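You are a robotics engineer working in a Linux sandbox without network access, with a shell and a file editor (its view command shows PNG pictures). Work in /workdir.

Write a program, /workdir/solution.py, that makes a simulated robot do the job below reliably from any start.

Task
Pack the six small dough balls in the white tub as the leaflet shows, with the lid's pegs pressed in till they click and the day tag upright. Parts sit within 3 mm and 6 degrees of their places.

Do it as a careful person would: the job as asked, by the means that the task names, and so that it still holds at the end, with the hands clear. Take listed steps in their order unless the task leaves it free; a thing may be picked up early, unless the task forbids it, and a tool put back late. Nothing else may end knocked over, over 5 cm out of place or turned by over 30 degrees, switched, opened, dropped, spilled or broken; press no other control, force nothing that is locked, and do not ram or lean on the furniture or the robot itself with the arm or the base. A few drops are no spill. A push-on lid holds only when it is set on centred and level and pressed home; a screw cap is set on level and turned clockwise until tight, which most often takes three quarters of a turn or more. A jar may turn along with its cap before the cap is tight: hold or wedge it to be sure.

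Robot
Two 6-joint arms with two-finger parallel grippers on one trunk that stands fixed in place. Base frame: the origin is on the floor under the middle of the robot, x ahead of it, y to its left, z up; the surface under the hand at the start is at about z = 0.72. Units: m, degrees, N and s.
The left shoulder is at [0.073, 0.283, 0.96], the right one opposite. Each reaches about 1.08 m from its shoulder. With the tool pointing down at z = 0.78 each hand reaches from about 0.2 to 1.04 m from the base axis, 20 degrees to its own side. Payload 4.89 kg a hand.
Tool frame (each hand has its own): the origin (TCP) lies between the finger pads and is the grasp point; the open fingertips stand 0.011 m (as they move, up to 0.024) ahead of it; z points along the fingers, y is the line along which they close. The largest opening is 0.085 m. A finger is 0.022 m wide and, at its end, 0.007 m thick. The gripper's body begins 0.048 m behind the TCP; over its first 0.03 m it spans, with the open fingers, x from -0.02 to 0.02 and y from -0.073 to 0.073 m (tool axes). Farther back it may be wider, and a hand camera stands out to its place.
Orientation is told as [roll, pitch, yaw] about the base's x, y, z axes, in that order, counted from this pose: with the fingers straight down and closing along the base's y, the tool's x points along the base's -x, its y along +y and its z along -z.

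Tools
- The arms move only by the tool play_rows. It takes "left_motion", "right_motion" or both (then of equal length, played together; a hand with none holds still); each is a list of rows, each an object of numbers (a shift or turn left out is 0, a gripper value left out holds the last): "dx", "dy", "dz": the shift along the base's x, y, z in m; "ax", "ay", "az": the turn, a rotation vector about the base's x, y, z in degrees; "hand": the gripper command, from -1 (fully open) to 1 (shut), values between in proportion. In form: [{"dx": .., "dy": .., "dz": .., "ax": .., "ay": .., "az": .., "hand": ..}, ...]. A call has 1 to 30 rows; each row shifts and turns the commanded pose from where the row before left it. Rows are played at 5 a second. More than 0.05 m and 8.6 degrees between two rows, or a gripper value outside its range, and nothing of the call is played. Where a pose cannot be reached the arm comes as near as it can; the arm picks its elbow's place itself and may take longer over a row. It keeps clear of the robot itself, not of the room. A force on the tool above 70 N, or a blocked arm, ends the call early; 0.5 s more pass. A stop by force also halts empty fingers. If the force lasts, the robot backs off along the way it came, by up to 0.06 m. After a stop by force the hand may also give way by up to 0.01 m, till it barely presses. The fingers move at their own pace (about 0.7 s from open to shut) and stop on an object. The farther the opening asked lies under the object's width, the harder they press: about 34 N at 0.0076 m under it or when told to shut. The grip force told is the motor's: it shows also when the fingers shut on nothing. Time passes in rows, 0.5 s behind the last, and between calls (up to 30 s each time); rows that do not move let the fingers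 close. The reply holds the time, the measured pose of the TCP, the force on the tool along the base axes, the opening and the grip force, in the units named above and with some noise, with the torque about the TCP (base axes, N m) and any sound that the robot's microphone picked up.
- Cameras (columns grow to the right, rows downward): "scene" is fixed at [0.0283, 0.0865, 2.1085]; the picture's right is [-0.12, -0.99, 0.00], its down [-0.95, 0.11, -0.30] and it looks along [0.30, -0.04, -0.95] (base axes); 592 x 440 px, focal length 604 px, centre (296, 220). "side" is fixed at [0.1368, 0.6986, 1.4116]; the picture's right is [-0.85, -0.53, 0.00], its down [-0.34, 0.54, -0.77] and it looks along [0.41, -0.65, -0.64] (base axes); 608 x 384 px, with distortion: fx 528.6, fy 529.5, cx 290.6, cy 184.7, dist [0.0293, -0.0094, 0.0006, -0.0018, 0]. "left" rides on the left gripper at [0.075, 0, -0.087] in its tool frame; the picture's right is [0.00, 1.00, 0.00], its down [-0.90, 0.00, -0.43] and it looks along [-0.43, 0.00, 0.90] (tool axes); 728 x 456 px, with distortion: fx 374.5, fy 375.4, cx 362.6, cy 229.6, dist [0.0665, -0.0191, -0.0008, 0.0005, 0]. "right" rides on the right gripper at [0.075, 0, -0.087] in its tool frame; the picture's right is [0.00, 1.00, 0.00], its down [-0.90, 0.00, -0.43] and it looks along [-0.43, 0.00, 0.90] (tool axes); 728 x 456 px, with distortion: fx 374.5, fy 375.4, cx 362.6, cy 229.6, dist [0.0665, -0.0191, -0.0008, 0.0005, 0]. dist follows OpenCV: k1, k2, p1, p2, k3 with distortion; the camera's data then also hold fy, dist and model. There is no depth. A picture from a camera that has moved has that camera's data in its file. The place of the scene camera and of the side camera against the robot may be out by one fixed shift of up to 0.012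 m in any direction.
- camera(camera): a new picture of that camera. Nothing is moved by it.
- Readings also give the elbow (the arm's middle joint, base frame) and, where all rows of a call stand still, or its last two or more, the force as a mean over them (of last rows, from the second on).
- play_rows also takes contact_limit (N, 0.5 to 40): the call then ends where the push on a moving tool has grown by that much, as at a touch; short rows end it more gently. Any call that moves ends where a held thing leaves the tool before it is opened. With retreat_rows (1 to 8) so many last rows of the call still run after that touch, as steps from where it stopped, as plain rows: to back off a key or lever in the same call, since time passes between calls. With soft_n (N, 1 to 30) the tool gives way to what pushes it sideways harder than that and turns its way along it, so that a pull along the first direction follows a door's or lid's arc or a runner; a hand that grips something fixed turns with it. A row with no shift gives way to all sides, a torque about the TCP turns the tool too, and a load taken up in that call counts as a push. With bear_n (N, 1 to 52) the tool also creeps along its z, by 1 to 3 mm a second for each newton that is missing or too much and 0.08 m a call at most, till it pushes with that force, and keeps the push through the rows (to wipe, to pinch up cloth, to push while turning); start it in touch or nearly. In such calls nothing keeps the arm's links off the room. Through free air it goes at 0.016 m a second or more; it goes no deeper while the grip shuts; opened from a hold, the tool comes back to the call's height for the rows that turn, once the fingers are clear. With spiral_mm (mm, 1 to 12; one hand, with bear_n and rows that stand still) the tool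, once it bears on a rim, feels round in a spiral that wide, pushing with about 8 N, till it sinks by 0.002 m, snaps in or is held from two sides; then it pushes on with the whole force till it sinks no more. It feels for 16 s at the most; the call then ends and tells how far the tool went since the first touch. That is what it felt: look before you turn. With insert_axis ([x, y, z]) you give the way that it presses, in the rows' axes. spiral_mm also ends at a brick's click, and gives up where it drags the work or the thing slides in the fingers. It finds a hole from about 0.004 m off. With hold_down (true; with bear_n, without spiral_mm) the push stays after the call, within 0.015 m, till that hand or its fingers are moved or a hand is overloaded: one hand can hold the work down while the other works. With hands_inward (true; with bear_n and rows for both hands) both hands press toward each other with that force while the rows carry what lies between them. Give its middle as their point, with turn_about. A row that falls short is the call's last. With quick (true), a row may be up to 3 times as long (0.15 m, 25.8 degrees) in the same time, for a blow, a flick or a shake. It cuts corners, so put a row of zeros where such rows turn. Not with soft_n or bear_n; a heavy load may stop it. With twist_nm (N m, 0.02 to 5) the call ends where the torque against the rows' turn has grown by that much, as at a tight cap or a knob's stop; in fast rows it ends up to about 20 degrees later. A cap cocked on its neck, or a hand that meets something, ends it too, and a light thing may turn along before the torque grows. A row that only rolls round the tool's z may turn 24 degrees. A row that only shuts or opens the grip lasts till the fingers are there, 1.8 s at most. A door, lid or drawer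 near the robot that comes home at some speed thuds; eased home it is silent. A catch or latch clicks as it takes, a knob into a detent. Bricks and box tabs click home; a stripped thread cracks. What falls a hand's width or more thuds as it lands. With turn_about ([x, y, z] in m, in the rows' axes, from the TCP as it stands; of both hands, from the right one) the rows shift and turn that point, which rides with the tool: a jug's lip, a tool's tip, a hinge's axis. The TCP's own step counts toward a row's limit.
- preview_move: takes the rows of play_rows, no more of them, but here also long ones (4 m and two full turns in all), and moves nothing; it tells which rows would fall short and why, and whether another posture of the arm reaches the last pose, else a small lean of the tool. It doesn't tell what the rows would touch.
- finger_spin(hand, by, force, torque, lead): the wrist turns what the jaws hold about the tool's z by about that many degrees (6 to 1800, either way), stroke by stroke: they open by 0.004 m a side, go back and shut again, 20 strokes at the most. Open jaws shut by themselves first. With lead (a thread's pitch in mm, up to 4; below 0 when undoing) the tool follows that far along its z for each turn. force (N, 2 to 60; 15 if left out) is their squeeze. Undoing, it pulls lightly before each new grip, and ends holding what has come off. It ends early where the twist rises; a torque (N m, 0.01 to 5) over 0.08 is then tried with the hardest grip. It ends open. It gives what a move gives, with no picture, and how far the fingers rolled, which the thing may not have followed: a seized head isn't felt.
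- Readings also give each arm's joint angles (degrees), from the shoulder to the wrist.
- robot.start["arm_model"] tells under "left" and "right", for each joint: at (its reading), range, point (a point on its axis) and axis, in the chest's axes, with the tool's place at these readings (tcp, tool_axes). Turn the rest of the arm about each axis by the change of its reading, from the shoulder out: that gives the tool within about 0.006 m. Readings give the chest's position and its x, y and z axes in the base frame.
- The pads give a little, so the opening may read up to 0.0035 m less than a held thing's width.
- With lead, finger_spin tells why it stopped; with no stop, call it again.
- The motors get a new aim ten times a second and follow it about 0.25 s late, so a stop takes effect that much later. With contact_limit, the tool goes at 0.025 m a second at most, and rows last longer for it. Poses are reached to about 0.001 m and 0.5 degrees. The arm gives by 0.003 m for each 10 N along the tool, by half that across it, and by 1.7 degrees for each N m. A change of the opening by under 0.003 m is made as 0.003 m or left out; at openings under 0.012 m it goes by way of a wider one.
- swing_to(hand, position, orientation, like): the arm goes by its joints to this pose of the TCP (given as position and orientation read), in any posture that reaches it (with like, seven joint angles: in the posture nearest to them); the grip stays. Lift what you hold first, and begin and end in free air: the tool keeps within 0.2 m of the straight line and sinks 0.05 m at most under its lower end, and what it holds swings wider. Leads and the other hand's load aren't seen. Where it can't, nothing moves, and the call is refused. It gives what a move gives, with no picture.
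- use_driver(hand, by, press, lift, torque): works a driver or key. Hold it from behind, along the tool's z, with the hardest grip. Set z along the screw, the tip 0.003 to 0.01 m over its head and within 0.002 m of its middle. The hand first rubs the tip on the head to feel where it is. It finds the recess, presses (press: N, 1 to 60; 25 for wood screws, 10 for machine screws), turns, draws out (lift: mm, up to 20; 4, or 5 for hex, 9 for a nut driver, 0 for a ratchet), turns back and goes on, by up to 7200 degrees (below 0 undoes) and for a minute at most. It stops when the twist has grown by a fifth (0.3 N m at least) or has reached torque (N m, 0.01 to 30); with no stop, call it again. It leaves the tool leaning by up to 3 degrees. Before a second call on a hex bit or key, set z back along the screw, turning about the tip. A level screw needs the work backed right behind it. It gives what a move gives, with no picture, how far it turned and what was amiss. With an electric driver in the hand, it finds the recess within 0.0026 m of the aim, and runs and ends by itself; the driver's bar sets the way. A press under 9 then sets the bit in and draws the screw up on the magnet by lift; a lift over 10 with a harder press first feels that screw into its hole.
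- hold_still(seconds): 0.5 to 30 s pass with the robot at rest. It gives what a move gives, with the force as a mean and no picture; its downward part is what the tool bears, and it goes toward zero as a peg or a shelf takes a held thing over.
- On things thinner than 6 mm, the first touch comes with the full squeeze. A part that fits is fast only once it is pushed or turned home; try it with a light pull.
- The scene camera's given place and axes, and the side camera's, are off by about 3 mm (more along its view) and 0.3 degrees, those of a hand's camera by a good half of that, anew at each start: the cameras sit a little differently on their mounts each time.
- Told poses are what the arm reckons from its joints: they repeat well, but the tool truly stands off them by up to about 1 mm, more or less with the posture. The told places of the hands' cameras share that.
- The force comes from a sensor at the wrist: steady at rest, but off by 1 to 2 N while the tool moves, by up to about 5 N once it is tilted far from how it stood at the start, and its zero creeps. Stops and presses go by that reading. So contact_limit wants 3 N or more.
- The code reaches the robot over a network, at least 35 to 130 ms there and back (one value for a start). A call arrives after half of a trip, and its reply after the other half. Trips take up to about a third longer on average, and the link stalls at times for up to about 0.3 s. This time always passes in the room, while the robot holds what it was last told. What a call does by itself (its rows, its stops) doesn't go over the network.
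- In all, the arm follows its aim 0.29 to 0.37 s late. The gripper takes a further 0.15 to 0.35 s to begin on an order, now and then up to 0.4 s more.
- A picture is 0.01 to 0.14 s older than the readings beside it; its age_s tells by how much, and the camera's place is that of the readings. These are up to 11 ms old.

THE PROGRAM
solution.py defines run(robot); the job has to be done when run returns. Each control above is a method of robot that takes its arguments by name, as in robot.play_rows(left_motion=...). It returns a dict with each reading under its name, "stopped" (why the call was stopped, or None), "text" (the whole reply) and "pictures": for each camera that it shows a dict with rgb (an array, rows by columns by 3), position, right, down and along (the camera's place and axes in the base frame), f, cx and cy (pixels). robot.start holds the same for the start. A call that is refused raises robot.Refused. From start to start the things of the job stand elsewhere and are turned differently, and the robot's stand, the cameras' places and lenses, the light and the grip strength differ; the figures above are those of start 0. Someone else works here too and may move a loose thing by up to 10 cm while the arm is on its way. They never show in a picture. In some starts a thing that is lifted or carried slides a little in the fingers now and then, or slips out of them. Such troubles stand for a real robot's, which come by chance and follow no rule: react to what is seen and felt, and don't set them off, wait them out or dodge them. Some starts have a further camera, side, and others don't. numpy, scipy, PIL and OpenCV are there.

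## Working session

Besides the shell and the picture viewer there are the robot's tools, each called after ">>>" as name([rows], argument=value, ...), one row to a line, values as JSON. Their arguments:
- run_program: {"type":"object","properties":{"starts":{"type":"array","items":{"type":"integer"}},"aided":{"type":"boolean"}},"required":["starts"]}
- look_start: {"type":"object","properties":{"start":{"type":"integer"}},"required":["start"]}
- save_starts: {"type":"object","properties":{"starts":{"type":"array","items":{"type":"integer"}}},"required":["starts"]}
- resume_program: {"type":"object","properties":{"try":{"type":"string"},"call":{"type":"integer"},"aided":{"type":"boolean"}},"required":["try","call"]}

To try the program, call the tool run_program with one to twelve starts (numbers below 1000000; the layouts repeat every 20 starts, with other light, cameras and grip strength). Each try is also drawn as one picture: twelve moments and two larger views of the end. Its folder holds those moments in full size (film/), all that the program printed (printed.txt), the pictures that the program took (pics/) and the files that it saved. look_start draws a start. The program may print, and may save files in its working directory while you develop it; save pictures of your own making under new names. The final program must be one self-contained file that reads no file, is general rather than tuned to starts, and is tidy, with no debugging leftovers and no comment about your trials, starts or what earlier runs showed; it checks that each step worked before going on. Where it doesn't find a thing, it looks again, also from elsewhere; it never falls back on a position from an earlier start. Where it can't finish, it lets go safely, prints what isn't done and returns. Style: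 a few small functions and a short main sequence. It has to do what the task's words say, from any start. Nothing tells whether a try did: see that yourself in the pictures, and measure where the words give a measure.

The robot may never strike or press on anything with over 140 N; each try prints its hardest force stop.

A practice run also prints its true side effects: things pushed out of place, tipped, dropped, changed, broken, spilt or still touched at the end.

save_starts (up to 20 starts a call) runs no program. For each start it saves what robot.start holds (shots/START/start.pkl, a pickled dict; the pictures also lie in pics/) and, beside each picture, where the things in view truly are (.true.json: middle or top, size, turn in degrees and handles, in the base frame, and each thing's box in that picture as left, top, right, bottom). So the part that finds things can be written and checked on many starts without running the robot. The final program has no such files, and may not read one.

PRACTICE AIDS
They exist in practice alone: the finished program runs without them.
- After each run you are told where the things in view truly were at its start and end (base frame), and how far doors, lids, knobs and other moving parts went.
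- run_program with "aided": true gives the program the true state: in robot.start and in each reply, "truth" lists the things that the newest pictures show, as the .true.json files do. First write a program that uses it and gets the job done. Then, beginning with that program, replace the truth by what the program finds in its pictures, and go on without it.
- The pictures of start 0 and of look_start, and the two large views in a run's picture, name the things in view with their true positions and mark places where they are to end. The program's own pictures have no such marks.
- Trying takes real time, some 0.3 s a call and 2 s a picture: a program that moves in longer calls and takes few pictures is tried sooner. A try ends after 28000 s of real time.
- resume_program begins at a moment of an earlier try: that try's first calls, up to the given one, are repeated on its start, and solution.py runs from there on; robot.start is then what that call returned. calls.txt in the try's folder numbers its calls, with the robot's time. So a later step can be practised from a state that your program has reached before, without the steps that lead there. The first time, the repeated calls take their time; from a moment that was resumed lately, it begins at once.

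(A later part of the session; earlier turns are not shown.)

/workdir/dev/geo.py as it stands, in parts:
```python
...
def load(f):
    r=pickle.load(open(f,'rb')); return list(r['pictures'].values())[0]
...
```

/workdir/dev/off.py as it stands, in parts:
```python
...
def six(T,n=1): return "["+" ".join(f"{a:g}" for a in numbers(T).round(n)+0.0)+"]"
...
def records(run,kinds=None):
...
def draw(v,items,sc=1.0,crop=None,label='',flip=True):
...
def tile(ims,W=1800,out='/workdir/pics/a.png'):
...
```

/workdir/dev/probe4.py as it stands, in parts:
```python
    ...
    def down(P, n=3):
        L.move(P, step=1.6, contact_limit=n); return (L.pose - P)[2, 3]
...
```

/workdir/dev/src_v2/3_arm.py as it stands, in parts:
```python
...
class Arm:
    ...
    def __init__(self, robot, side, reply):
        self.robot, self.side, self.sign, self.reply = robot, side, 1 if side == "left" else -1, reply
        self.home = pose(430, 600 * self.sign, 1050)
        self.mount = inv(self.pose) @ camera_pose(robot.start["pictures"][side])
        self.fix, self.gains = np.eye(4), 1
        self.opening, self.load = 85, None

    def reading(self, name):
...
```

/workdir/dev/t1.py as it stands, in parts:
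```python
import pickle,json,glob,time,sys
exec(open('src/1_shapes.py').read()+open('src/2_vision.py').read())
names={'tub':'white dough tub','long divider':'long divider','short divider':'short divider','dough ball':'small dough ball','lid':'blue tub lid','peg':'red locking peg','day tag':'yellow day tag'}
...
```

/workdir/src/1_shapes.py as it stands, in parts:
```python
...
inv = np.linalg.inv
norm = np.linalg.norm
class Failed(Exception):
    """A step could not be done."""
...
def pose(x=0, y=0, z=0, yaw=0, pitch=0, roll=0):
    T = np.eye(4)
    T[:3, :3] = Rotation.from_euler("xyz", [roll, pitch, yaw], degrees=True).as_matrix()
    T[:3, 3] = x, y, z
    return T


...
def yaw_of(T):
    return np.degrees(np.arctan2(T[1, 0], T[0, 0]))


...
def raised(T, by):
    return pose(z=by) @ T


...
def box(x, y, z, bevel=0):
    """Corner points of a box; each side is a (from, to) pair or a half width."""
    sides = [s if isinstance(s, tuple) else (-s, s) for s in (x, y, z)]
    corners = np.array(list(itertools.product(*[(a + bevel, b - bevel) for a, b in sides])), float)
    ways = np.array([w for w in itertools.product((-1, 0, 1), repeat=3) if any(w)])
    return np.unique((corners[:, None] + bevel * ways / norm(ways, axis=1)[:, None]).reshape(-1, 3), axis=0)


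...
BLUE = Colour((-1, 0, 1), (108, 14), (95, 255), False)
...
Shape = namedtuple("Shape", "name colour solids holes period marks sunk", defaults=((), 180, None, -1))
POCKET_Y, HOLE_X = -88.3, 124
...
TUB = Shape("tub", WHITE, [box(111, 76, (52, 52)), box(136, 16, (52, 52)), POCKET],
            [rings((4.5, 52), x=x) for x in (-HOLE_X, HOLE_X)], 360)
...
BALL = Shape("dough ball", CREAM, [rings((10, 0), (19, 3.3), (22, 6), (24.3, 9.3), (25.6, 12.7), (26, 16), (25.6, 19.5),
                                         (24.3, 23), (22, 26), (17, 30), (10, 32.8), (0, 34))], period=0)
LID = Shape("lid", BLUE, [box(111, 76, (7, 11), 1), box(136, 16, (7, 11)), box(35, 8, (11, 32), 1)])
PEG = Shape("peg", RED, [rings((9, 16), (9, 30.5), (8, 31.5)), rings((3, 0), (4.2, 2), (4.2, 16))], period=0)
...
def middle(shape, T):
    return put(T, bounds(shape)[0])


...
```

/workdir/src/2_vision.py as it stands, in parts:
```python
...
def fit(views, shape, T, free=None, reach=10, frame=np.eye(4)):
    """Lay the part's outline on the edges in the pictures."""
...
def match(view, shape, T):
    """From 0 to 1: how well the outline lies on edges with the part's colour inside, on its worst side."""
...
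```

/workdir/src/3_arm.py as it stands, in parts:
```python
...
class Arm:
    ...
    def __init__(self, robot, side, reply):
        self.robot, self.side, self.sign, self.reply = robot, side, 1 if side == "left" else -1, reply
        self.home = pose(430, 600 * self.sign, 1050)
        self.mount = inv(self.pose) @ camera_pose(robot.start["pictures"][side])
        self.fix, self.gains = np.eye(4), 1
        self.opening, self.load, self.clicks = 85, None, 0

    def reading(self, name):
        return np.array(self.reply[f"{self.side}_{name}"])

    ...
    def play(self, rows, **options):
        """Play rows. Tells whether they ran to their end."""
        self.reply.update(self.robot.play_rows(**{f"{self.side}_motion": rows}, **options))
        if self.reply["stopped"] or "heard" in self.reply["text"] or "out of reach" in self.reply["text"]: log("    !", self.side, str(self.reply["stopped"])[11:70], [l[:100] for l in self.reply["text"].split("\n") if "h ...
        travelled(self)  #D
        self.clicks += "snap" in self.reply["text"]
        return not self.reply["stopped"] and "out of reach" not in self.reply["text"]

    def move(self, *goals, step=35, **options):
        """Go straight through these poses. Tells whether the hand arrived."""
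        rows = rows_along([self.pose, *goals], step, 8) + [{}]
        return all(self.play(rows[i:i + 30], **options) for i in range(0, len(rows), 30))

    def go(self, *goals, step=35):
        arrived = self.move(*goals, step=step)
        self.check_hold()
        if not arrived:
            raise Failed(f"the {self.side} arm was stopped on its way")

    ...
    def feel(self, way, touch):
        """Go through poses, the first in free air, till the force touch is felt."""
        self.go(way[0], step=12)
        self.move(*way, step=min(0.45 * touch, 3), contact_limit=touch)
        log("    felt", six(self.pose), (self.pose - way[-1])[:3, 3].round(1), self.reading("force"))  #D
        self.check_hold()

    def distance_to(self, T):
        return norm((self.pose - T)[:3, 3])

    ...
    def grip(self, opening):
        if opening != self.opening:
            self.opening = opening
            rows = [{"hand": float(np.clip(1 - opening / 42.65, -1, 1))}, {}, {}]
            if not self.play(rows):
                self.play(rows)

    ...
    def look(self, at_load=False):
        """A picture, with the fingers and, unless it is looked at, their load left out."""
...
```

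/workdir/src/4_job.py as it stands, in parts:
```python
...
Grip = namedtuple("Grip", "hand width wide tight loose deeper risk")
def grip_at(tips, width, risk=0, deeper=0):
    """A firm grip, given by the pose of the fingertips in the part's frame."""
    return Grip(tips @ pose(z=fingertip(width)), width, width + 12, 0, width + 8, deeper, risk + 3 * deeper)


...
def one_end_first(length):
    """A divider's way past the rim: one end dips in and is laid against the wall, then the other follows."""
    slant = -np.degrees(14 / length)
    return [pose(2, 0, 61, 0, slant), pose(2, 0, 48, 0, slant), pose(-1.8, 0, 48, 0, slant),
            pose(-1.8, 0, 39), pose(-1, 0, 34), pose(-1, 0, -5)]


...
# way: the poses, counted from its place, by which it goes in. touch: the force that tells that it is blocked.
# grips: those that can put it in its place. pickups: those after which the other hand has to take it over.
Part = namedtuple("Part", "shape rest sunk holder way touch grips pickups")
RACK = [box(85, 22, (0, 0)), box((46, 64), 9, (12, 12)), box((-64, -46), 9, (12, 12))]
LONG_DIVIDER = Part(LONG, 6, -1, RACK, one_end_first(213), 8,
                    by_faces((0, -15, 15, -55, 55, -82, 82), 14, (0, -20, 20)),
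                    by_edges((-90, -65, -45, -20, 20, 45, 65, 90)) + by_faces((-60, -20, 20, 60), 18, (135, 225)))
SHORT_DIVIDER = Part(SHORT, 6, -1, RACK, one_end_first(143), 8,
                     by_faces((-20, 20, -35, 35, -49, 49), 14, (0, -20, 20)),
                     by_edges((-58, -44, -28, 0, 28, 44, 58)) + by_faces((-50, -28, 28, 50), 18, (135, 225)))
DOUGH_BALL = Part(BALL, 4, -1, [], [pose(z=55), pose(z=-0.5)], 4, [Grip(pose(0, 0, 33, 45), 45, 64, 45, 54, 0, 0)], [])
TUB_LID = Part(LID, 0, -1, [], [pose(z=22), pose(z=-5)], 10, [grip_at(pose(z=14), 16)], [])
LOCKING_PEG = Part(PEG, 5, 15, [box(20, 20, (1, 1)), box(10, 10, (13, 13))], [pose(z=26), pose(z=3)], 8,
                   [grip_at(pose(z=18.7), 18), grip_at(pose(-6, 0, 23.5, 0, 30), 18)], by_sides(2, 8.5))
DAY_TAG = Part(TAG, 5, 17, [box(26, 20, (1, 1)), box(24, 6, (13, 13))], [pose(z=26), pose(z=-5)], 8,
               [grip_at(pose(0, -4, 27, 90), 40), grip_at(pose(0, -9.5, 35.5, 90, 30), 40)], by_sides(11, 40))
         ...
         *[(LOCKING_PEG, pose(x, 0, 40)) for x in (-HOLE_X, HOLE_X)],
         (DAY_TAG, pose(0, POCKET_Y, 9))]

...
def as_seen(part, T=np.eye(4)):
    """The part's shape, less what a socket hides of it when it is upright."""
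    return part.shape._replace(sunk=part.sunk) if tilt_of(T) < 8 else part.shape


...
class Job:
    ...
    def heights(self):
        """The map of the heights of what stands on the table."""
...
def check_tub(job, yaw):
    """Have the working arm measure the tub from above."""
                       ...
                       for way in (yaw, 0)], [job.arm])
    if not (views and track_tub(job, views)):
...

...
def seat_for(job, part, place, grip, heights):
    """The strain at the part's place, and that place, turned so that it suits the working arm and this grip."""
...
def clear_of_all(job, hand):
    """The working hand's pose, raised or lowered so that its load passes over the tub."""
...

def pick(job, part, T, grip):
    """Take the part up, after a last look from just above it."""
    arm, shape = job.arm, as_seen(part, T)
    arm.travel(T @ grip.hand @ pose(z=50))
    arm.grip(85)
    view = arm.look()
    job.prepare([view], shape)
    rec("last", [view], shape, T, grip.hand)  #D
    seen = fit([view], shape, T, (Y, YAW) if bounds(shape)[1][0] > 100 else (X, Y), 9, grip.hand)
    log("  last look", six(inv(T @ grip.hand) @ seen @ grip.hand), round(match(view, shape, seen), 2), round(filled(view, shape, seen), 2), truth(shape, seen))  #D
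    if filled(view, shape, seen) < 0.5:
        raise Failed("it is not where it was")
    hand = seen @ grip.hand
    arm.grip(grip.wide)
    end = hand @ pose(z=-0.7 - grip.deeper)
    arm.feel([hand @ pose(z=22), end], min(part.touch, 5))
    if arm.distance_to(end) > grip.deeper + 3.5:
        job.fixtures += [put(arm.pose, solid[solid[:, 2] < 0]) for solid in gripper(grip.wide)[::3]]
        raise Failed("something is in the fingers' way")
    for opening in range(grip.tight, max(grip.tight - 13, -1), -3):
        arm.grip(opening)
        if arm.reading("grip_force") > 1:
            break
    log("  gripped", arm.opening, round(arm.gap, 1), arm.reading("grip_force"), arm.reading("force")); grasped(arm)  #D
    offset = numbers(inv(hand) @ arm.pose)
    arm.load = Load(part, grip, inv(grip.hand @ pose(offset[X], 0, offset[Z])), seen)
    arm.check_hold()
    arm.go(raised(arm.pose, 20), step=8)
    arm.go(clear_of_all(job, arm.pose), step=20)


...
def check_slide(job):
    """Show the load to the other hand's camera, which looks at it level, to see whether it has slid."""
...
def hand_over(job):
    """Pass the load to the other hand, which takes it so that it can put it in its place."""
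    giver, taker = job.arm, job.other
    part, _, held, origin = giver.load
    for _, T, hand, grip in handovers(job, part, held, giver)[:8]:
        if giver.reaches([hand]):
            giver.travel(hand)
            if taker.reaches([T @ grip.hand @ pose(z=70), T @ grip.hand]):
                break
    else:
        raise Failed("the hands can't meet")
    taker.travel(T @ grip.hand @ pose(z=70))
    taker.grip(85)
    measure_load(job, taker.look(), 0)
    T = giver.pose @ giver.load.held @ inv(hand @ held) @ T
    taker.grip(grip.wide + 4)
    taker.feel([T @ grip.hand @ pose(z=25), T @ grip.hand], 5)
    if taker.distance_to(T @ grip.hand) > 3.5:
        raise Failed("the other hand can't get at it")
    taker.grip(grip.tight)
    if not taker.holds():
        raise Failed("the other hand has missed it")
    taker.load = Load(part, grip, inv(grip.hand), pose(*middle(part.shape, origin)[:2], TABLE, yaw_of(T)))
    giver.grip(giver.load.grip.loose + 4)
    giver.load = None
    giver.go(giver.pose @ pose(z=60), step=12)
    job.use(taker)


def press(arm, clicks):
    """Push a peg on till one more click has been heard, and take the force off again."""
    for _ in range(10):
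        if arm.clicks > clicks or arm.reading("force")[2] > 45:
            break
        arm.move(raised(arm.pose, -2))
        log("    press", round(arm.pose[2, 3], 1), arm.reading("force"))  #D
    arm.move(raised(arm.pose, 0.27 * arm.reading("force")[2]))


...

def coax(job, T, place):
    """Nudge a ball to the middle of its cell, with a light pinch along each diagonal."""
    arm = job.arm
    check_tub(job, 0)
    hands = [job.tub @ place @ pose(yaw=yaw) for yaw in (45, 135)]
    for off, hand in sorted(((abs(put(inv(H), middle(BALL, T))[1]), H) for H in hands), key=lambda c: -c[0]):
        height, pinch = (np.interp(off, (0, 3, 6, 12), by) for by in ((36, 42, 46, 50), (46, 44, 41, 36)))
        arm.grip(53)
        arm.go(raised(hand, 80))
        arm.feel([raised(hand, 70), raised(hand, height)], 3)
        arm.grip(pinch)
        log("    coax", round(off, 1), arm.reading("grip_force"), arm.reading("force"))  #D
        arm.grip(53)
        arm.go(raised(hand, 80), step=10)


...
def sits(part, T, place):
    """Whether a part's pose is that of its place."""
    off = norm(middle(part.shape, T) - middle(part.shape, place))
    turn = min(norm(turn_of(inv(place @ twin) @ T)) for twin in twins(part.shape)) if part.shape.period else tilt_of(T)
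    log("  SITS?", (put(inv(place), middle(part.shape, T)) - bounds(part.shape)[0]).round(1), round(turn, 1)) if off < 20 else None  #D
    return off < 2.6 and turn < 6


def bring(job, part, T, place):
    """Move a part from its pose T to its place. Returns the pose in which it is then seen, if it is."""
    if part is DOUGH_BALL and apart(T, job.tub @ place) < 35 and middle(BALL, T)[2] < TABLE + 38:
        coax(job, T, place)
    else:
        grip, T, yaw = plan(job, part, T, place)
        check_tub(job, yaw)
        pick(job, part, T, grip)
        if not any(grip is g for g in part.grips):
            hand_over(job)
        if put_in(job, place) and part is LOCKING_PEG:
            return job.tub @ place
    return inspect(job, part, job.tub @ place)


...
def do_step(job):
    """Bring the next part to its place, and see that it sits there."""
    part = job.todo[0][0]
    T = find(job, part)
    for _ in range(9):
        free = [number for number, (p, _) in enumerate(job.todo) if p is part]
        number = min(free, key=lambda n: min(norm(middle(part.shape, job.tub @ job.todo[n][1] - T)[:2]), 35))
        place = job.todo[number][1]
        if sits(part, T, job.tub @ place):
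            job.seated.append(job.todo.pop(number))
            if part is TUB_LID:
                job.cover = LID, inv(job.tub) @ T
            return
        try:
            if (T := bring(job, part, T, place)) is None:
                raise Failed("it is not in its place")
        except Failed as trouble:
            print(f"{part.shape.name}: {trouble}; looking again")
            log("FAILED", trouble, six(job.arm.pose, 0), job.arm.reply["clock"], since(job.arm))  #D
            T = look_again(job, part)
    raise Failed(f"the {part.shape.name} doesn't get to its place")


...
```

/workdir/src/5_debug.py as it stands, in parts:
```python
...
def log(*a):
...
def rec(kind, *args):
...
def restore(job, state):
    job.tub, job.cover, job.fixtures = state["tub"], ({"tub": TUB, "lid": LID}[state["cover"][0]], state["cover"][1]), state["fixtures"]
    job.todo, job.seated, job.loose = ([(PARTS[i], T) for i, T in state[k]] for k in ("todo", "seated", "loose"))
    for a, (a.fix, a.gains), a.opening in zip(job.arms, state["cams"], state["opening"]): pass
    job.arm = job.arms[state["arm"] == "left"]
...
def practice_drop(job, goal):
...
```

```bash
cd /workdir; cat dev/off.py; cat dev/resume.py
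```

```text
import glob,json,pickle,sys,os,zlib,warnings
warnings.simplefilter("ignore")
SRC=os.environ.get("SRC","/workdir/src")
for f in sorted(glob.glob(SRC+'/[1-4]_*.py')): exec("\n".join(l for l in open(f).read().split("\n") if not l.endswith("#D")))
np.set_printoptions(suppress=True,precision=2,linewidth=200,legacy="1.25")
SH={s.name:s for s in (TUB,LONG,SHORT,BALL,LID,PEG,TAG)}
def six(T,n=1): return "["+" ".join(f"{a:g}" for a in numbers(T).round(n)+0.0)+"]"
def pic(f):
    p=json.load(open(f[:-4]+'.json')); p['rgb']=cv2.imread(f)[:,:,::-1]; return p
def records(run,kinds=None):
    files=[f for f in sorted(glob.glob(f'/workdir/runs/{run}/pics/*_*.png'),key=lambda f:int(os.path.basename(f).split('_')[0])) if ('left' in f or 'right' in f) and not os.path.basename(f).startswith('000')]
    def fat(a):
        if isinstance(a,list): return [fat(b) for b in a]
        if isinstance(a,tuple) and len(a) and isinstance(a[0],str) and a[0]=='view':
            d=a[1]; f=files[d['meta']['n']-1]
            v=View(pic(f),np.eye(4),d['meta']['gains']); assert abs(v.told-d['told']).max()<.2,(f,)
            v.__dict__.update({k:x for k,x in d.items() if k not in('blind','heights')}); v.file=f
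            v.blind=np.frombuffer(zlib.decompress(d['blind']),np.uint8).reshape(v.rgb.shape[:2]).copy()
            v.heights=None if d['heights'] is None else np.frombuffer(zlib.decompress(d['heights']),np.float32).reshape(1300,1800)
            return v
        if isinstance(a,tuple) and len(a) and isinstance(a[0],str) and a[0]=='shape': return SH[a[1]] if a[2]==SH[a[1]].sunk else SH[a[1]]._replace(sunk=a[2])
        return a
    with open(f'/workdir/runs/{run}/rec.pkl','rb') as fh:
        while True:
            try: kind,args=pickle.load(fh)
            except EOFError: return
            if kinds is None or kind in kinds: yield kind,fat(args)
def true_of(views,shape,T):
    c=middle(shape,T); key={"tub":"dough tub"}.get(shape.name,shape.name)
    ts=[t for v in views for t in v.meta['truth'] if key in t['name']]
    return min(ts,key=lambda t:norm(np.array(t['centre'])*1000-c)) if ts else None
def err(views,shape,T):
    t=true_of(views,shape,T)
    return None if t is None else np.array(t['centre'])*1000-middle(shape,T)
def draw(v,items,sc=1.0,crop=None,label='',flip=True):
    im=cv2.resize(v.rgb[:,:,::-1],None,fx=sc,fy=sc,interpolation=cv2.INTER_CUBIC)
    cs,_=cv2.findContours(cv2.resize(v.blind,None,fx=sc,fy=sc),cv2.RETR_LIST,cv2.CHAIN_APPROX_SIMPLE); cv2.drawContours(im,cs,-1,(255,0,255),1)
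    allp=[]
    for k,(sh,T) in enumerate(items):
        P,n,shown=outline(v,sh,T); uv=(v.project(put(T,P[shown]))+.5)*sc; allp.append(uv)
        for u in uv: cv2.circle(im,tuple(u.astype(int)),1,[(0,0,255),(0,255,0),(0,255,255),(255,255,0)][k%4],-1)
    if crop:
        c=np.vstack(allp); c=(c.min(0)+c.max(0))/2 if len(c) else np.array(im.shape[1::-1])/2
        x,y=np.clip(c-np.array(crop)/2,0,np.maximum(np.array(im.shape[1::-1])-crop,0)).astype(int); im=im[y:y+crop[1],x:x+crop[0]]
    if flip and v.rgb.shape[1]==728: im=im[::-1,::-1]
    im=np.ascontiguousarray(im); cv2.putText(im,label,(4,14),0,.5,(0,0,0),3); cv2.putText(im,label,(4,14),0,.5,(0,255,255),1); return im
def tile(ims,W=1800,out='/workdir/pics/a.png'):
    rows=[[]]
    for i in ims:
        if sum(j.shape[1] for j in rows[-1])+i.shape[1]>W: rows.append([])
        rows[-1].append(i)
    o=[]
    for r in rows:
        h=max(i.shape[0] for i in r); R=np.hstack([np.pad(i,((0,h-i.shape[0]),(0,0),(0,0))) for i in r]); o.append(np.pad(R,((0,3),(0,W-R.shape[1]),(0,0))))
    cv2.imwrite(out,np.vstack(o))
"""python dev/resume.py RUN STEP_INDEX [extra code]: builds a solution.py that goes on from that step; prints the call number."""
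import sys,pickle,base64,glob
run,index=sys.argv[1],int(sys.argv[2]); states=[]
with open(f'/workdir/runs/{run}/states.pkl','rb') as f:
    while True:
        try: states.append(pickle.load(f))
        except EOFError: break
st=states[index]
calls=[l.split() for l in open(f'/workdir/runs/{run}/calls.txt')]
n=max(int(c[0]) for c in calls if float(c[1])<=st['clock']+0.051 and c[3]!='preview_move')
src="".join(open(f).read() for f in sorted(glob.glob('/workdir/src/[1-5]*.py')))
src=src.replace('''    job = Job(robot)
    try:
        find_tub(job)
        for arm in (job.other, job.arm):
            calibrate_camera(job, arm)
''','''    job = Job(Primed(robot))
    restore(job, STATE)
    try:
''')
src+=f"\nimport base64\nSTATE = pickle.loads(base64.b64decode({base64.b64encode(pickle.dumps(st))!r}))\n"+"\n".join(sys.argv[3:])+"\n"
open('/workdir/solution.py','w').write(src); print('call',n,'clock',st['clock'],'todo',[i for i,_ in st['todo']])
```

```bash
cd /workdir; cat > /tmp/a.py <<'E'
exec(open('dev/off.py').read())
ims=[]
for i,(k,(views,shape,T)) in enumerate(records('019_start0',['tub'])):
    if i in (3,7):
        P=fit(views,shape,T,reach=9)
        print(i,six(P),[round(match(v,shape,P),2) for v in views],[six(fit([v],shape,T,reach=9)) for v in views])
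        ims+=[draw(v,[(shape,P)],1.2) for v in views]
    if i>8: break
for k,(views,shape,hand,held) in records('019_start0',['slide']):
    ims+=[draw(v,[(shape,hand@held),(shape,hand@pose(z=-6)@held)],1.2) for v in views]; break
tile(ims)
E
python /tmp/a.py
```

```text
3 [542.1 -35.3 720 -93 0 0] [0.73, 0.88] ['[542.4 -35.5 720 -93.2 0 0]', '[541.7 -35.1 720 -93 0 0]']
7 [539.6 -39 720 -93.8 0 0] [0.87, 0.55] ['[539.3 -39 720 -93.9 0 0]', '[539.8 -38.5 720 -93.8 0 0]']
```

View /workdir/pics/a.png

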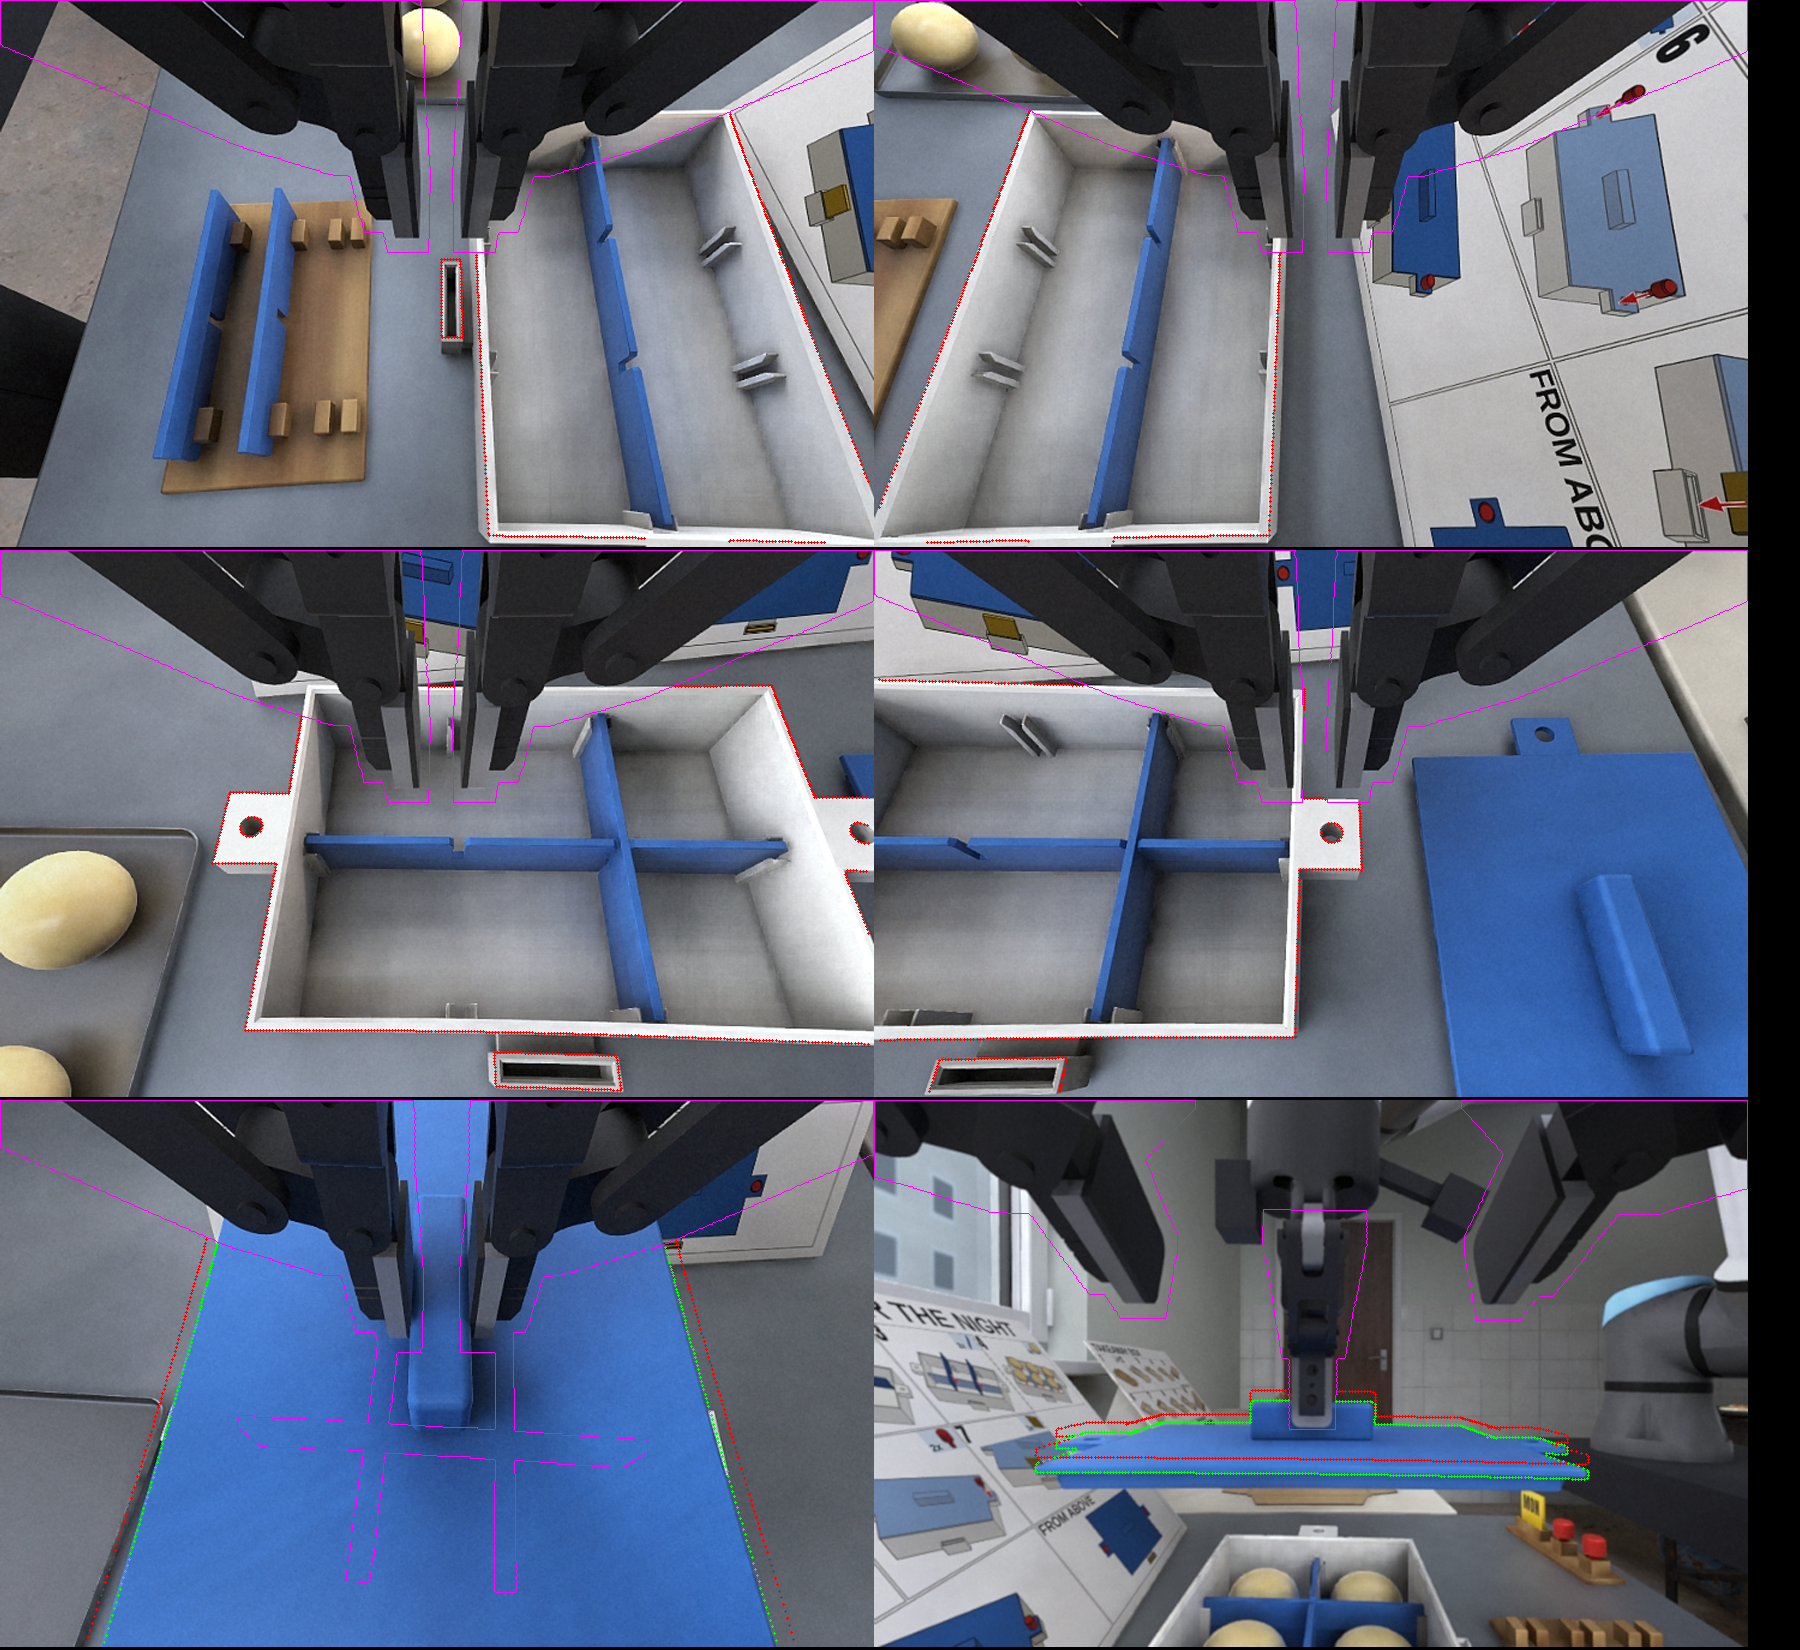

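```bash
cd /workdir; cat > dev/probe6.py <<'E'
def still(arm):
    arm.reply.update(arm.robot.hold_still(seconds=0.5)); return arm.reading("force")
def put_in(job, place):
    arm, (part, grip, _, _), clicks = job.arm, job.arm.load, job.arm.clicks
    _, seat = seat_for(job, part, place, grip, job.heights())
    home = job.tub @ seat @ inv(arm.load.held)
    arm.go(clear_of_all(job, home))
    log("free", still(arm), still(arm), still(arm))
    first = len(job.todo) == 3
    if first:
        arm.go(raised(home, 18), step=10)
        for _ in range(9):
            arm.play([{"dz": -0.0015}, {}, {}, {}])
            log("down", (arm.pose - home)[:3, 3].round(1), arm.reading("force"), arm.clicks)
        for _ in range(6):
            arm.play([{"dz": 0.003}, {}, {}, {}])
            log("up", (arm.pose - home)[:3, 3].round(1), arm.reading("force"), still(arm))
        arm.move(raised(home, 7), step=4)
        for _ in range(16):
            arm.play([{"dz": -0.002}, {}, {}, {}])
            log("press", (arm.pose - home)[:3, 3].round(1), arm.reading("force"), arm.clicks)
            if arm.clicks > clicks: break
        arm.move(raised(arm.pose, 0.27 * arm.reading("force")[2]))
    else:
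        arm.go(pose(2.5, 1, 20) @ home, step=10)
        t = arm.reply["clock"]
        arm.play([{}] * 5, bear_n=30, spiral_mm=4)
        log("spiral", arm.reply["clock"] - t, (arm.pose - home)[:3, 3].round(1), arm.reading("force"), arm.clicks, arm.reply["stopped"], arm.reply["text"])
        log(still(arm), (arm.pose - home)[:3, 3].round(1))
    arm.load = None
    arm.grip(grip.loose)
    arm.go(raised(arm.pose, 45), step=10)
    check_tub(job, 0)
    if not first: raise SystemExit
    return True
E
python dev/resume.py 019_start0 10 "$(cat dev/probe6.py)"
```

```text
call 469 clock 767.5 todo [4, 4, 5]
```

>>> resume_program(try="019_start0", call=469, aided=true)

```text
start 0: the program ran to its end; ended at 922 s after 108 calls; force stops 0; side effects: none; picture: runs/020_start0/film.png
truly, at the start (base frame, m): white dough tub middle [0.534, -0.037, 0.746], turned -93.0 degrees; long divider middle [0.393, -0.035, 0.743], turned -91.0 degrees; short divider middle [0.357, -0.034, 0.743], turned -91.0 degrees; short divider middle [0.321, -0.034, 0.743], turned -91.0 degrees; small dough ball middle [0.374, 0.264, 0.741], turned 86.0 degrees; small dough ball middle [0.369, 0.184, 0.741], turned 136.0 degrees; small dough ball middle [0.454, 0.258, 0.741], turned -174.0 degrees; small dough ball middle [0.449, 0.178, 0.741], turned -124.0 degrees; small dough ball middle [0.534, 0.253, 0.741], turned -74.0 degrees; small dough ball middle [0.528, 0.173, 0.741], turned -24.0 degrees; blue tub lid middle [0.48, -0.286, 0.736], turned -2.0 degrees; yellow day tag middle [0.286, -0.299, 0.748], turned -86.0 degrees; red locking peg middle [0.279, -0.202, 0.741], turned 94.0 degrees; red locking peg middle [0.282, -0.245, 0.741], turned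 94.0 degrees; leaflet middle [0.783, -0.092, 0.841], turned -87.0 degrees; brown takeaway box lid flap middle [0.54, -0.437, 0.721], turned to 0.0 degrees (shut 90.0, open 0.0)
truly, at the end (base frame, m): white dough tub middle [0.53, -0.037, 0.746], turned -93.0 degrees; long divider middle [0.539, -0.037, 0.741], turned -93.0 degrees; short divider middle [0.537, -0.073, 0.741], turned 177.0 degrees; short divider middle [0.541, -0.001, 0.741], turned 177.0 degrees; small dough ball middle [0.506, 0.037, 0.741], turned 37.0 degrees; small dough ball middle [0.498, -0.107, 0.741], turned 103.0 degrees; small dough ball middle [0.579, 0.034, 0.741], turned 139.0 degrees; small dough ball middle [0.572, -0.111, 0.741], turned -156.0 degrees; small dough ball middle [0.576, -0.039, 0.741], turned -123.0 degrees; small dough ball middle [0.502, -0.034, 0.741], turned -58.0 degrees; blue tub lid middle [0.539, -0.037, 0.781], turned 87.0 degrees; yellow day tag middle [0.286, -0.299, 0.748], turned -86.0 degrees; red locking peg middle [0.546, 0.087, 0.775], turned 60.0 degrees; red locking peg middle [0.531, -0.161, 0.775], turned 91.0 degrees; divider rack middle [0.357, -0.034, 0.729], turned -90.0 degrees; leaflet middle [0.783, -0.092, 0.841], turned -87.0 degrees
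truly, parts that move: brown takeaway box lid flap turns from 90 (shut) to 0 (open) degrees: 0 at the start, 0 to 0 on the way, 0 at the end; brown takeaway box left back ear turns from 90 (shut) to 0 (open) degrees: 0 at the start, 0 to 0 on the way, 0 at the end; brown takeaway box left lid wing turns from 90 (shut) to 0 (open) degrees: 0 at the start, 0 to 0 on the way, 0 at the end
```

```bash
cd /workdir; grep -v "ranked\|options\|no reach" runs/020*/log.txt | cut -c1-330
```

```text
STEP peg 768.6
 SURVEY peg [ 281. -201.]
  inspect peg [278.1 -201.6 725 0 0 0] level 1.4 [0.94 1.  ] | true-seen [ 0.9 -0.4  0.2] tilt 0
  tub [0.42 0.04 0.02] 0.99
  last look [0.3 0 0 0 0 0] 0.94 1.0 | true-seen [ 0.7 -0.6  0.2] tilt 0
    felt [278 -201.6 767 30 -0.4 0.1] [-0.3 -0.2 -0.3] [-0.2 -0.5  1.1]
  gripped 0 17.5 34.4 [-0.2 -0.3  1.2]
free [-0.7 -1.   0.1] [-0.9 -0.9 -0.1] [-0.7 -0.6  0.1]
down [ 0.   0.  16.5] [-0.5 -0.5  0.9] 0
down [ 0.1 -0.1 15.5] [-0.3 -0.4  0.7] 0
down [-0.2  0.  13.4] [-0.2 -0.4  0.6] 0
down [-0.1 -0.2 12.6] [-0.5 -0.2  0.9] 0
down [ 0.3  0.  11.7] [-0.7 -0.4  3.8] 0
down [ 0.4  0.1 11.4] [-1.  -1.   4.8] 0
down [ 0.1  0.  10.7] [1.  0.9 6.4] 0
down [ 0.4  0.2 10.2] [-1.5 -1.   8.1] 0
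down [ 0.5 -0.2  7.8] [ 1.2 -0.5  6.1] 0
up [ 0.5 -0.2  7.8] [2.5 0.2 0.7] [2.4 0.1 0.8]
up [-0.3 -0.2  9.4] [-1.  -0.9 -4. ] [-0.8 -1.  -3.9]
up [-0.1 -0.9 12.4] [-0.8 -1.9 -4.5] [-0.5 -2.1 -4.5]
up [ 0.  -0.8 15.3] [-0.5 -1.8 -4.2] [-0.6 -1.3 -4.1]
up [ 0.2 -1.  18.5] [-0.5 -3.1 -4.7] [-0.4 -3.1 -4.7]
up [-0.4 -0.7 21.5] [ 0.2 -0.3 -4.1] [ 0.   0.1 -3.9]
press [0.7 1.6 8.4] [-1.7  1.4  4.3] 0
press [0.8 1.6 7.5] [-2.1  1.   6.6] 0
press [0.6 1.8 5.7] [-2.2  0.8  6.7] 0
press [0.6 1.8 5.3] [-2.8  0.3  9.5] 0
press [0.9 1.5 4.6] [-1.4 -0.1 13.3] 0
press [1.1 1.5 4.2] [-4.  -0.9 15.7] 0
press [0.8 1.5 3.7] [-2.6 -1.4 19.5] 0
press [0.8 1.5 3.3] [-2.9 -1.8 22. ] 0
    ! right  ['heard: snap'] [545.7 86.6 800.9 -3.7 -0.4 0.2] [-2.1 -1.1 17.6] 17.5
press [ 1.   1.5 -1.1] [-2.1 -1.1 17.6] 1
  tub [-1.19  0.04 -0.08] 0.9
  SITS? [0. 0. 0.] 0.0
STEP peg 872.4
  inspect peg [281.3 -244.4 725 0 0 0] level 0.3 [0.97 0.97] | true-seen [ 0.7 -0.6  0.2] tilt 0
  tub [-0.15  0.07 -0.01] 0.91
  last look [0.3 0 0 0 0 0] 0.9 1.0 | true-seen [ 0.5 -0.6  0.2] tilt 0
    felt [281.1 -244.4 766.6 0 -0.3 0.1] [-0.4 -0.  -0.7] [-0.7 -0.3  1. ]
  gripped 0 18.0 33.7 [-0.6 -0.5  0.8]
free [-0.5 -0.3  0.6] [-0.4 -0.3  0.4] [-0.4 -0.3  0.4]
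    ! right row 5 (right hand): it sank and bears again, or is held fro ['heard: snap'] [531.2 -160.8 800.2 -3.7 0.4 -0.1] [-0.8 -0.2  2.7] 18.0
spiral 4.899999999999977 [ 1.   0.4 -1.4] [-0.8 -0.2  2.7] 2 stopped in row 5 (right hand): it sank and bears again, or is held from two sides; the commanded pose is now the measured one clock: 912.9
left_position: [0.4299, 0.5993, 1.051]
left_orientation: [0.3, 0.2, 0.0]
left_force: [0.5, 0.1, -0.1]
left_mean force: [0.94, -0.59, -0.21]
left_moment: [0.0, 0.09, -0.02]
left_finger_gap: 0.0845
left_grip_force: 0.1
left_joint angles: [-44.6, -12.8, 0.0, 114.8, 102.0, 90.4, -44.6]
left_elbow: [-0.002, 0.349, 1.374]
right_position: [0.5312, -0.1608, 0.8002]
right_orientation: [-0.1, 0.4, -3.7]
right_force: [-0.8, -0.2, 2.7]
right_mean force: [-1.85, -0.55, 9.81]
right_moment: [-0.02, -0.03, 0.04]
right_finger_gap: 0.018
right_grip_force: 33.9
right_joint angles: [14.4, 24.3, 0.0, 116.6, 140.5, 89.9, 18.1]
right_elbow: [0.2281, -0.37, 1.3472]
right joints allow a turn about the tool's z of: [150.0, -190.0]
the right tool went since the first touch: [-0.0009, -0.0006, -0.0123]
chest position: [-0.0001, 0.0, 0.96]
chest axes: [[1.0, 0.0001, 0.0001], [-0.0001, 1.0, -0.0001], [-0.0001, 0.0001, 1.0]]
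heard: snap
stopped in row 5 (right hand): it sank and bears again, or is held from two sides; the commanded pose is now the measured one
[-0.2 -0.1  1.2] [ 1.   0.4 -1.4]
  tub [0.01 0.24 0.21] 0.87
```

```bash
cd /workdir; cp -r src dev/src_v3; python - <<'E'
import re
def sub(f,a,b,n=1):
    s=open(f).read(); assert s.count(a)>=1,(f,a); assert n!=1 or s.count(a)==1,(f,a,s.count(a)); open(f,'w').write(s.replace(a,b))
S,V,A,J='src/1_shapes.py','src/2_vision.py','src/3_arm.py','src/4_job.py'
sub(S,'''LID = Shape("lid", BLUE, [box(111, 76, (7, 11), 1), box(136, 16, (7, 11)), box(35, 8, (11, 32), 1)])''',
'''LID = Shape("lid", BLUE, [box(111, 76, (7, 11), 1), box(136, 16, (7, 11)), box(35, 8, (11, 32), 1),
                          box(106, 71, (0, 7), 1)])''')
sub(A,'''        self.opening, self.load, self.clicks = 85, None, 0
''','''        self.opening, self.load = 85, None
''')
sub(A,'''        self.clicks += "snap" in self.reply["text"]
''','')
sub(A,'''    def distance_to(self, T):''','''    def press(self):
        """Feel round for a hole, and push straight down into it. Tells whether it clicked."""
        for force in (32, 52):
            self.play([{}] * 5, bear_n=force, spiral_mm=4, insert_axis=[0, 0, -1])
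            if "snap" in self.reply["text"]:
                return True
        return False

    def weight(self):
        self.reply.update(self.robot.hold_still(seconds=0.5))
        return -self.reading("force")[2]

    def distance_to(self, T):''')
sub(J,'''# grips: those that can put it in its place. pickups: those after which the other hand has to take it over.
Part = namedtuple("Part", "shape rest sunk holder way touch grips pickups")''',
'''# caught: the height over its place up to which the tub keeps it from falling over. weight: its most, in N.
# grips: those that can put it in its place. pickups: those after which the other hand has to take it over.
Part = namedtuple("Part", "shape rest sunk holder way touch caught weight grips pickups")''')
sub(J,"one_end_first(213), 8,","one_end_first(213), 8, 15, 0.3,")
sub(J,"one_end_first(143), 8,","one_end_first(143), 8, 15, 0.3,")
sub(J,'''DOUGH_BALL = Part(BALL, 4, -1, [], [pose(z=55), pose(z=-0.5)], 4, [Grip(pose(0, 0, 33, 45), 45, 64, 45, 54, 0, 0)], [])
TUB_LID = Part(LID, 0, -1, [], [pose(z=22), pose(z=-5)], 10, [grip_at(pose(z=14), 16)], [])
LOCKING_PEG = Part(PEG, 5, 15, [box(20, 20, (1, 1)), box(10, 10, (13, 13))], [pose(z=26), pose(z=3)], 8,''',
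'''DOUGH_BALL = Part(BALL, 4, -1, [], [pose(z=55), pose(z=-0.5)], 4, 12, 1,
                  [Grip(pose(0, 0, 33, 45), 45, 64, 45, 54, 0, 0)], [])
TUB_LID = Part(LID, 0, 6.5, [], [pose(z=22), pose(z=-5)], 10, 22, 3, [grip_at(pose(z=14), 16)], [])
LOCKING_PEG = Part(PEG, 5, 15, [box(20, 20, (1, 1)), box(10, 10, (13, 13))], [pose(z=28), pose(z=19)], 6, 8, 0.2,''')
sub(J,"[pose(z=26), pose(z=-5)], 8,","[pose(z=28), pose(z=-5)], 8, 10, 0.2,")
sub(J,"pose(0, POCKET_Y, 9))]","pose(0, POCKET_Y, 10))]")
s=open(J).read()
a=s.index("def press(arm, clicks):"); b=s.index("def coax(")
s=s[:a]+'''def put_in(job, place):
    """Carry the load to its place, lower it in and let go. Tells whether it clicked."""
    arm, (part, grip, _, _) = job.arm, job.arm.load
    _, seat = seat_for(job, part, place, grip, job.heights())
    for attempt in range(3):
        if attempt:
            check_slide(job)
            check_tub(job, yaw_of(job.tub @ seat @ grip.hand))
        home, *way = [job.tub @ seat @ T @ inv(arm.load.held) for T in (pose(), *part.way)]
        practice_drop(job, clear_of_all(job, way[0]))  #D
        arm.go(clear_of_all(job, way[0]))
        tare = arm.weight()
        view = arm.look(); rec("glance", [view], job.cover[0], job.tub @ job.cover[1], part.shape)  #D
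        arm.feel(way, part.touch)
        clicked = part is LOCKING_PEG and arm.press()
        log("    depth", (arm.pose - home)[:3, 3].round(1), clicked)  #D
        if clicked or -3.3 < (arm.pose - home)[2, 3] < part.caught:
            release(arm)
            return clicked
        lift(job, tare)
    raise Failed("it doesn't go in")


'''+s[b:]
s=s.replace('''def pick(job, part, T, grip):''','''def release(arm):
    """Let the load go, and draw the hand back."""
    opening, arm.load = arm.load.grip.loose, None
    arm.grip(opening)
    arm.go(arm.pose @ pose(z=45), step=10)


def lift(job, tare):
    """Raise the load clear of the tub. If something heavier comes up with it, put it back."""
    arm, start = job.arm, job.arm.pose
    arm.go(raised(start, 20), step=8)
    log("    weight", round(arm.weight() - tare, 1), arm.load.part.shape.name)  #D
    if arm.weight() - tare > arm.load.part.weight + 1.3:
        arm.move(raised(start, -5), step=3, contact_limit=10)
        release(arm)
        raise Failed("it is stuck")
    arm.go(clear_of_all(job, arm.pose), step=15)


def pick(job, part, T, grip):''')
s=s.replace('''    arm.grip(grip.wide)
    end = hand''','''    arm.grip(grip.wide)
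    tare = arm.weight()
    end = hand''')
s=s.replace('''    arm.go(raised(arm.pose, 20), step=8)
    arm.go(clear_of_all(job, arm.pose), step=20)
''','''    lift(job, tare)
''')
s=s.replace('''    giver.grip(giver.load.grip.loose + 4)
    giver.load = None
    giver.go(giver.pose @ pose(z=60), step=12)
''','''    release(giver)
    giver.go(giver.pose @ pose(z=20))
''')
s=s.replace('''    """Whether a part's pose is that of its place."""
    off = norm(middle(part.shape, T) - middle(part.shape, place))
''','''    """Whether a part's pose is that of its place. All but the balls are held sideways once they are down."""
    off = norm((middle(part.shape, T) - middle(part.shape, place)) * (1 if part is DOUGH_BALL else (0.6, 0.6, 1.1)))
''')
s=s.replace("job.cover = LID, inv(job.tub) @ T","job.cover = as_seen(part), place")
s=s.replace('''        if put_in(job, place) and part is LOCKING_PEG:''','''        if put_in(job, place):''')
open(J,'w').write(s)
sub('src/5_debug.py','{"tub": TUB, "lid": LID}','{"tub": TUB, "lid": as_seen(TUB_LID)}')
E
./build.sh; grep -n "clicks" src/*.py
```

```text
1307 solution.py
```

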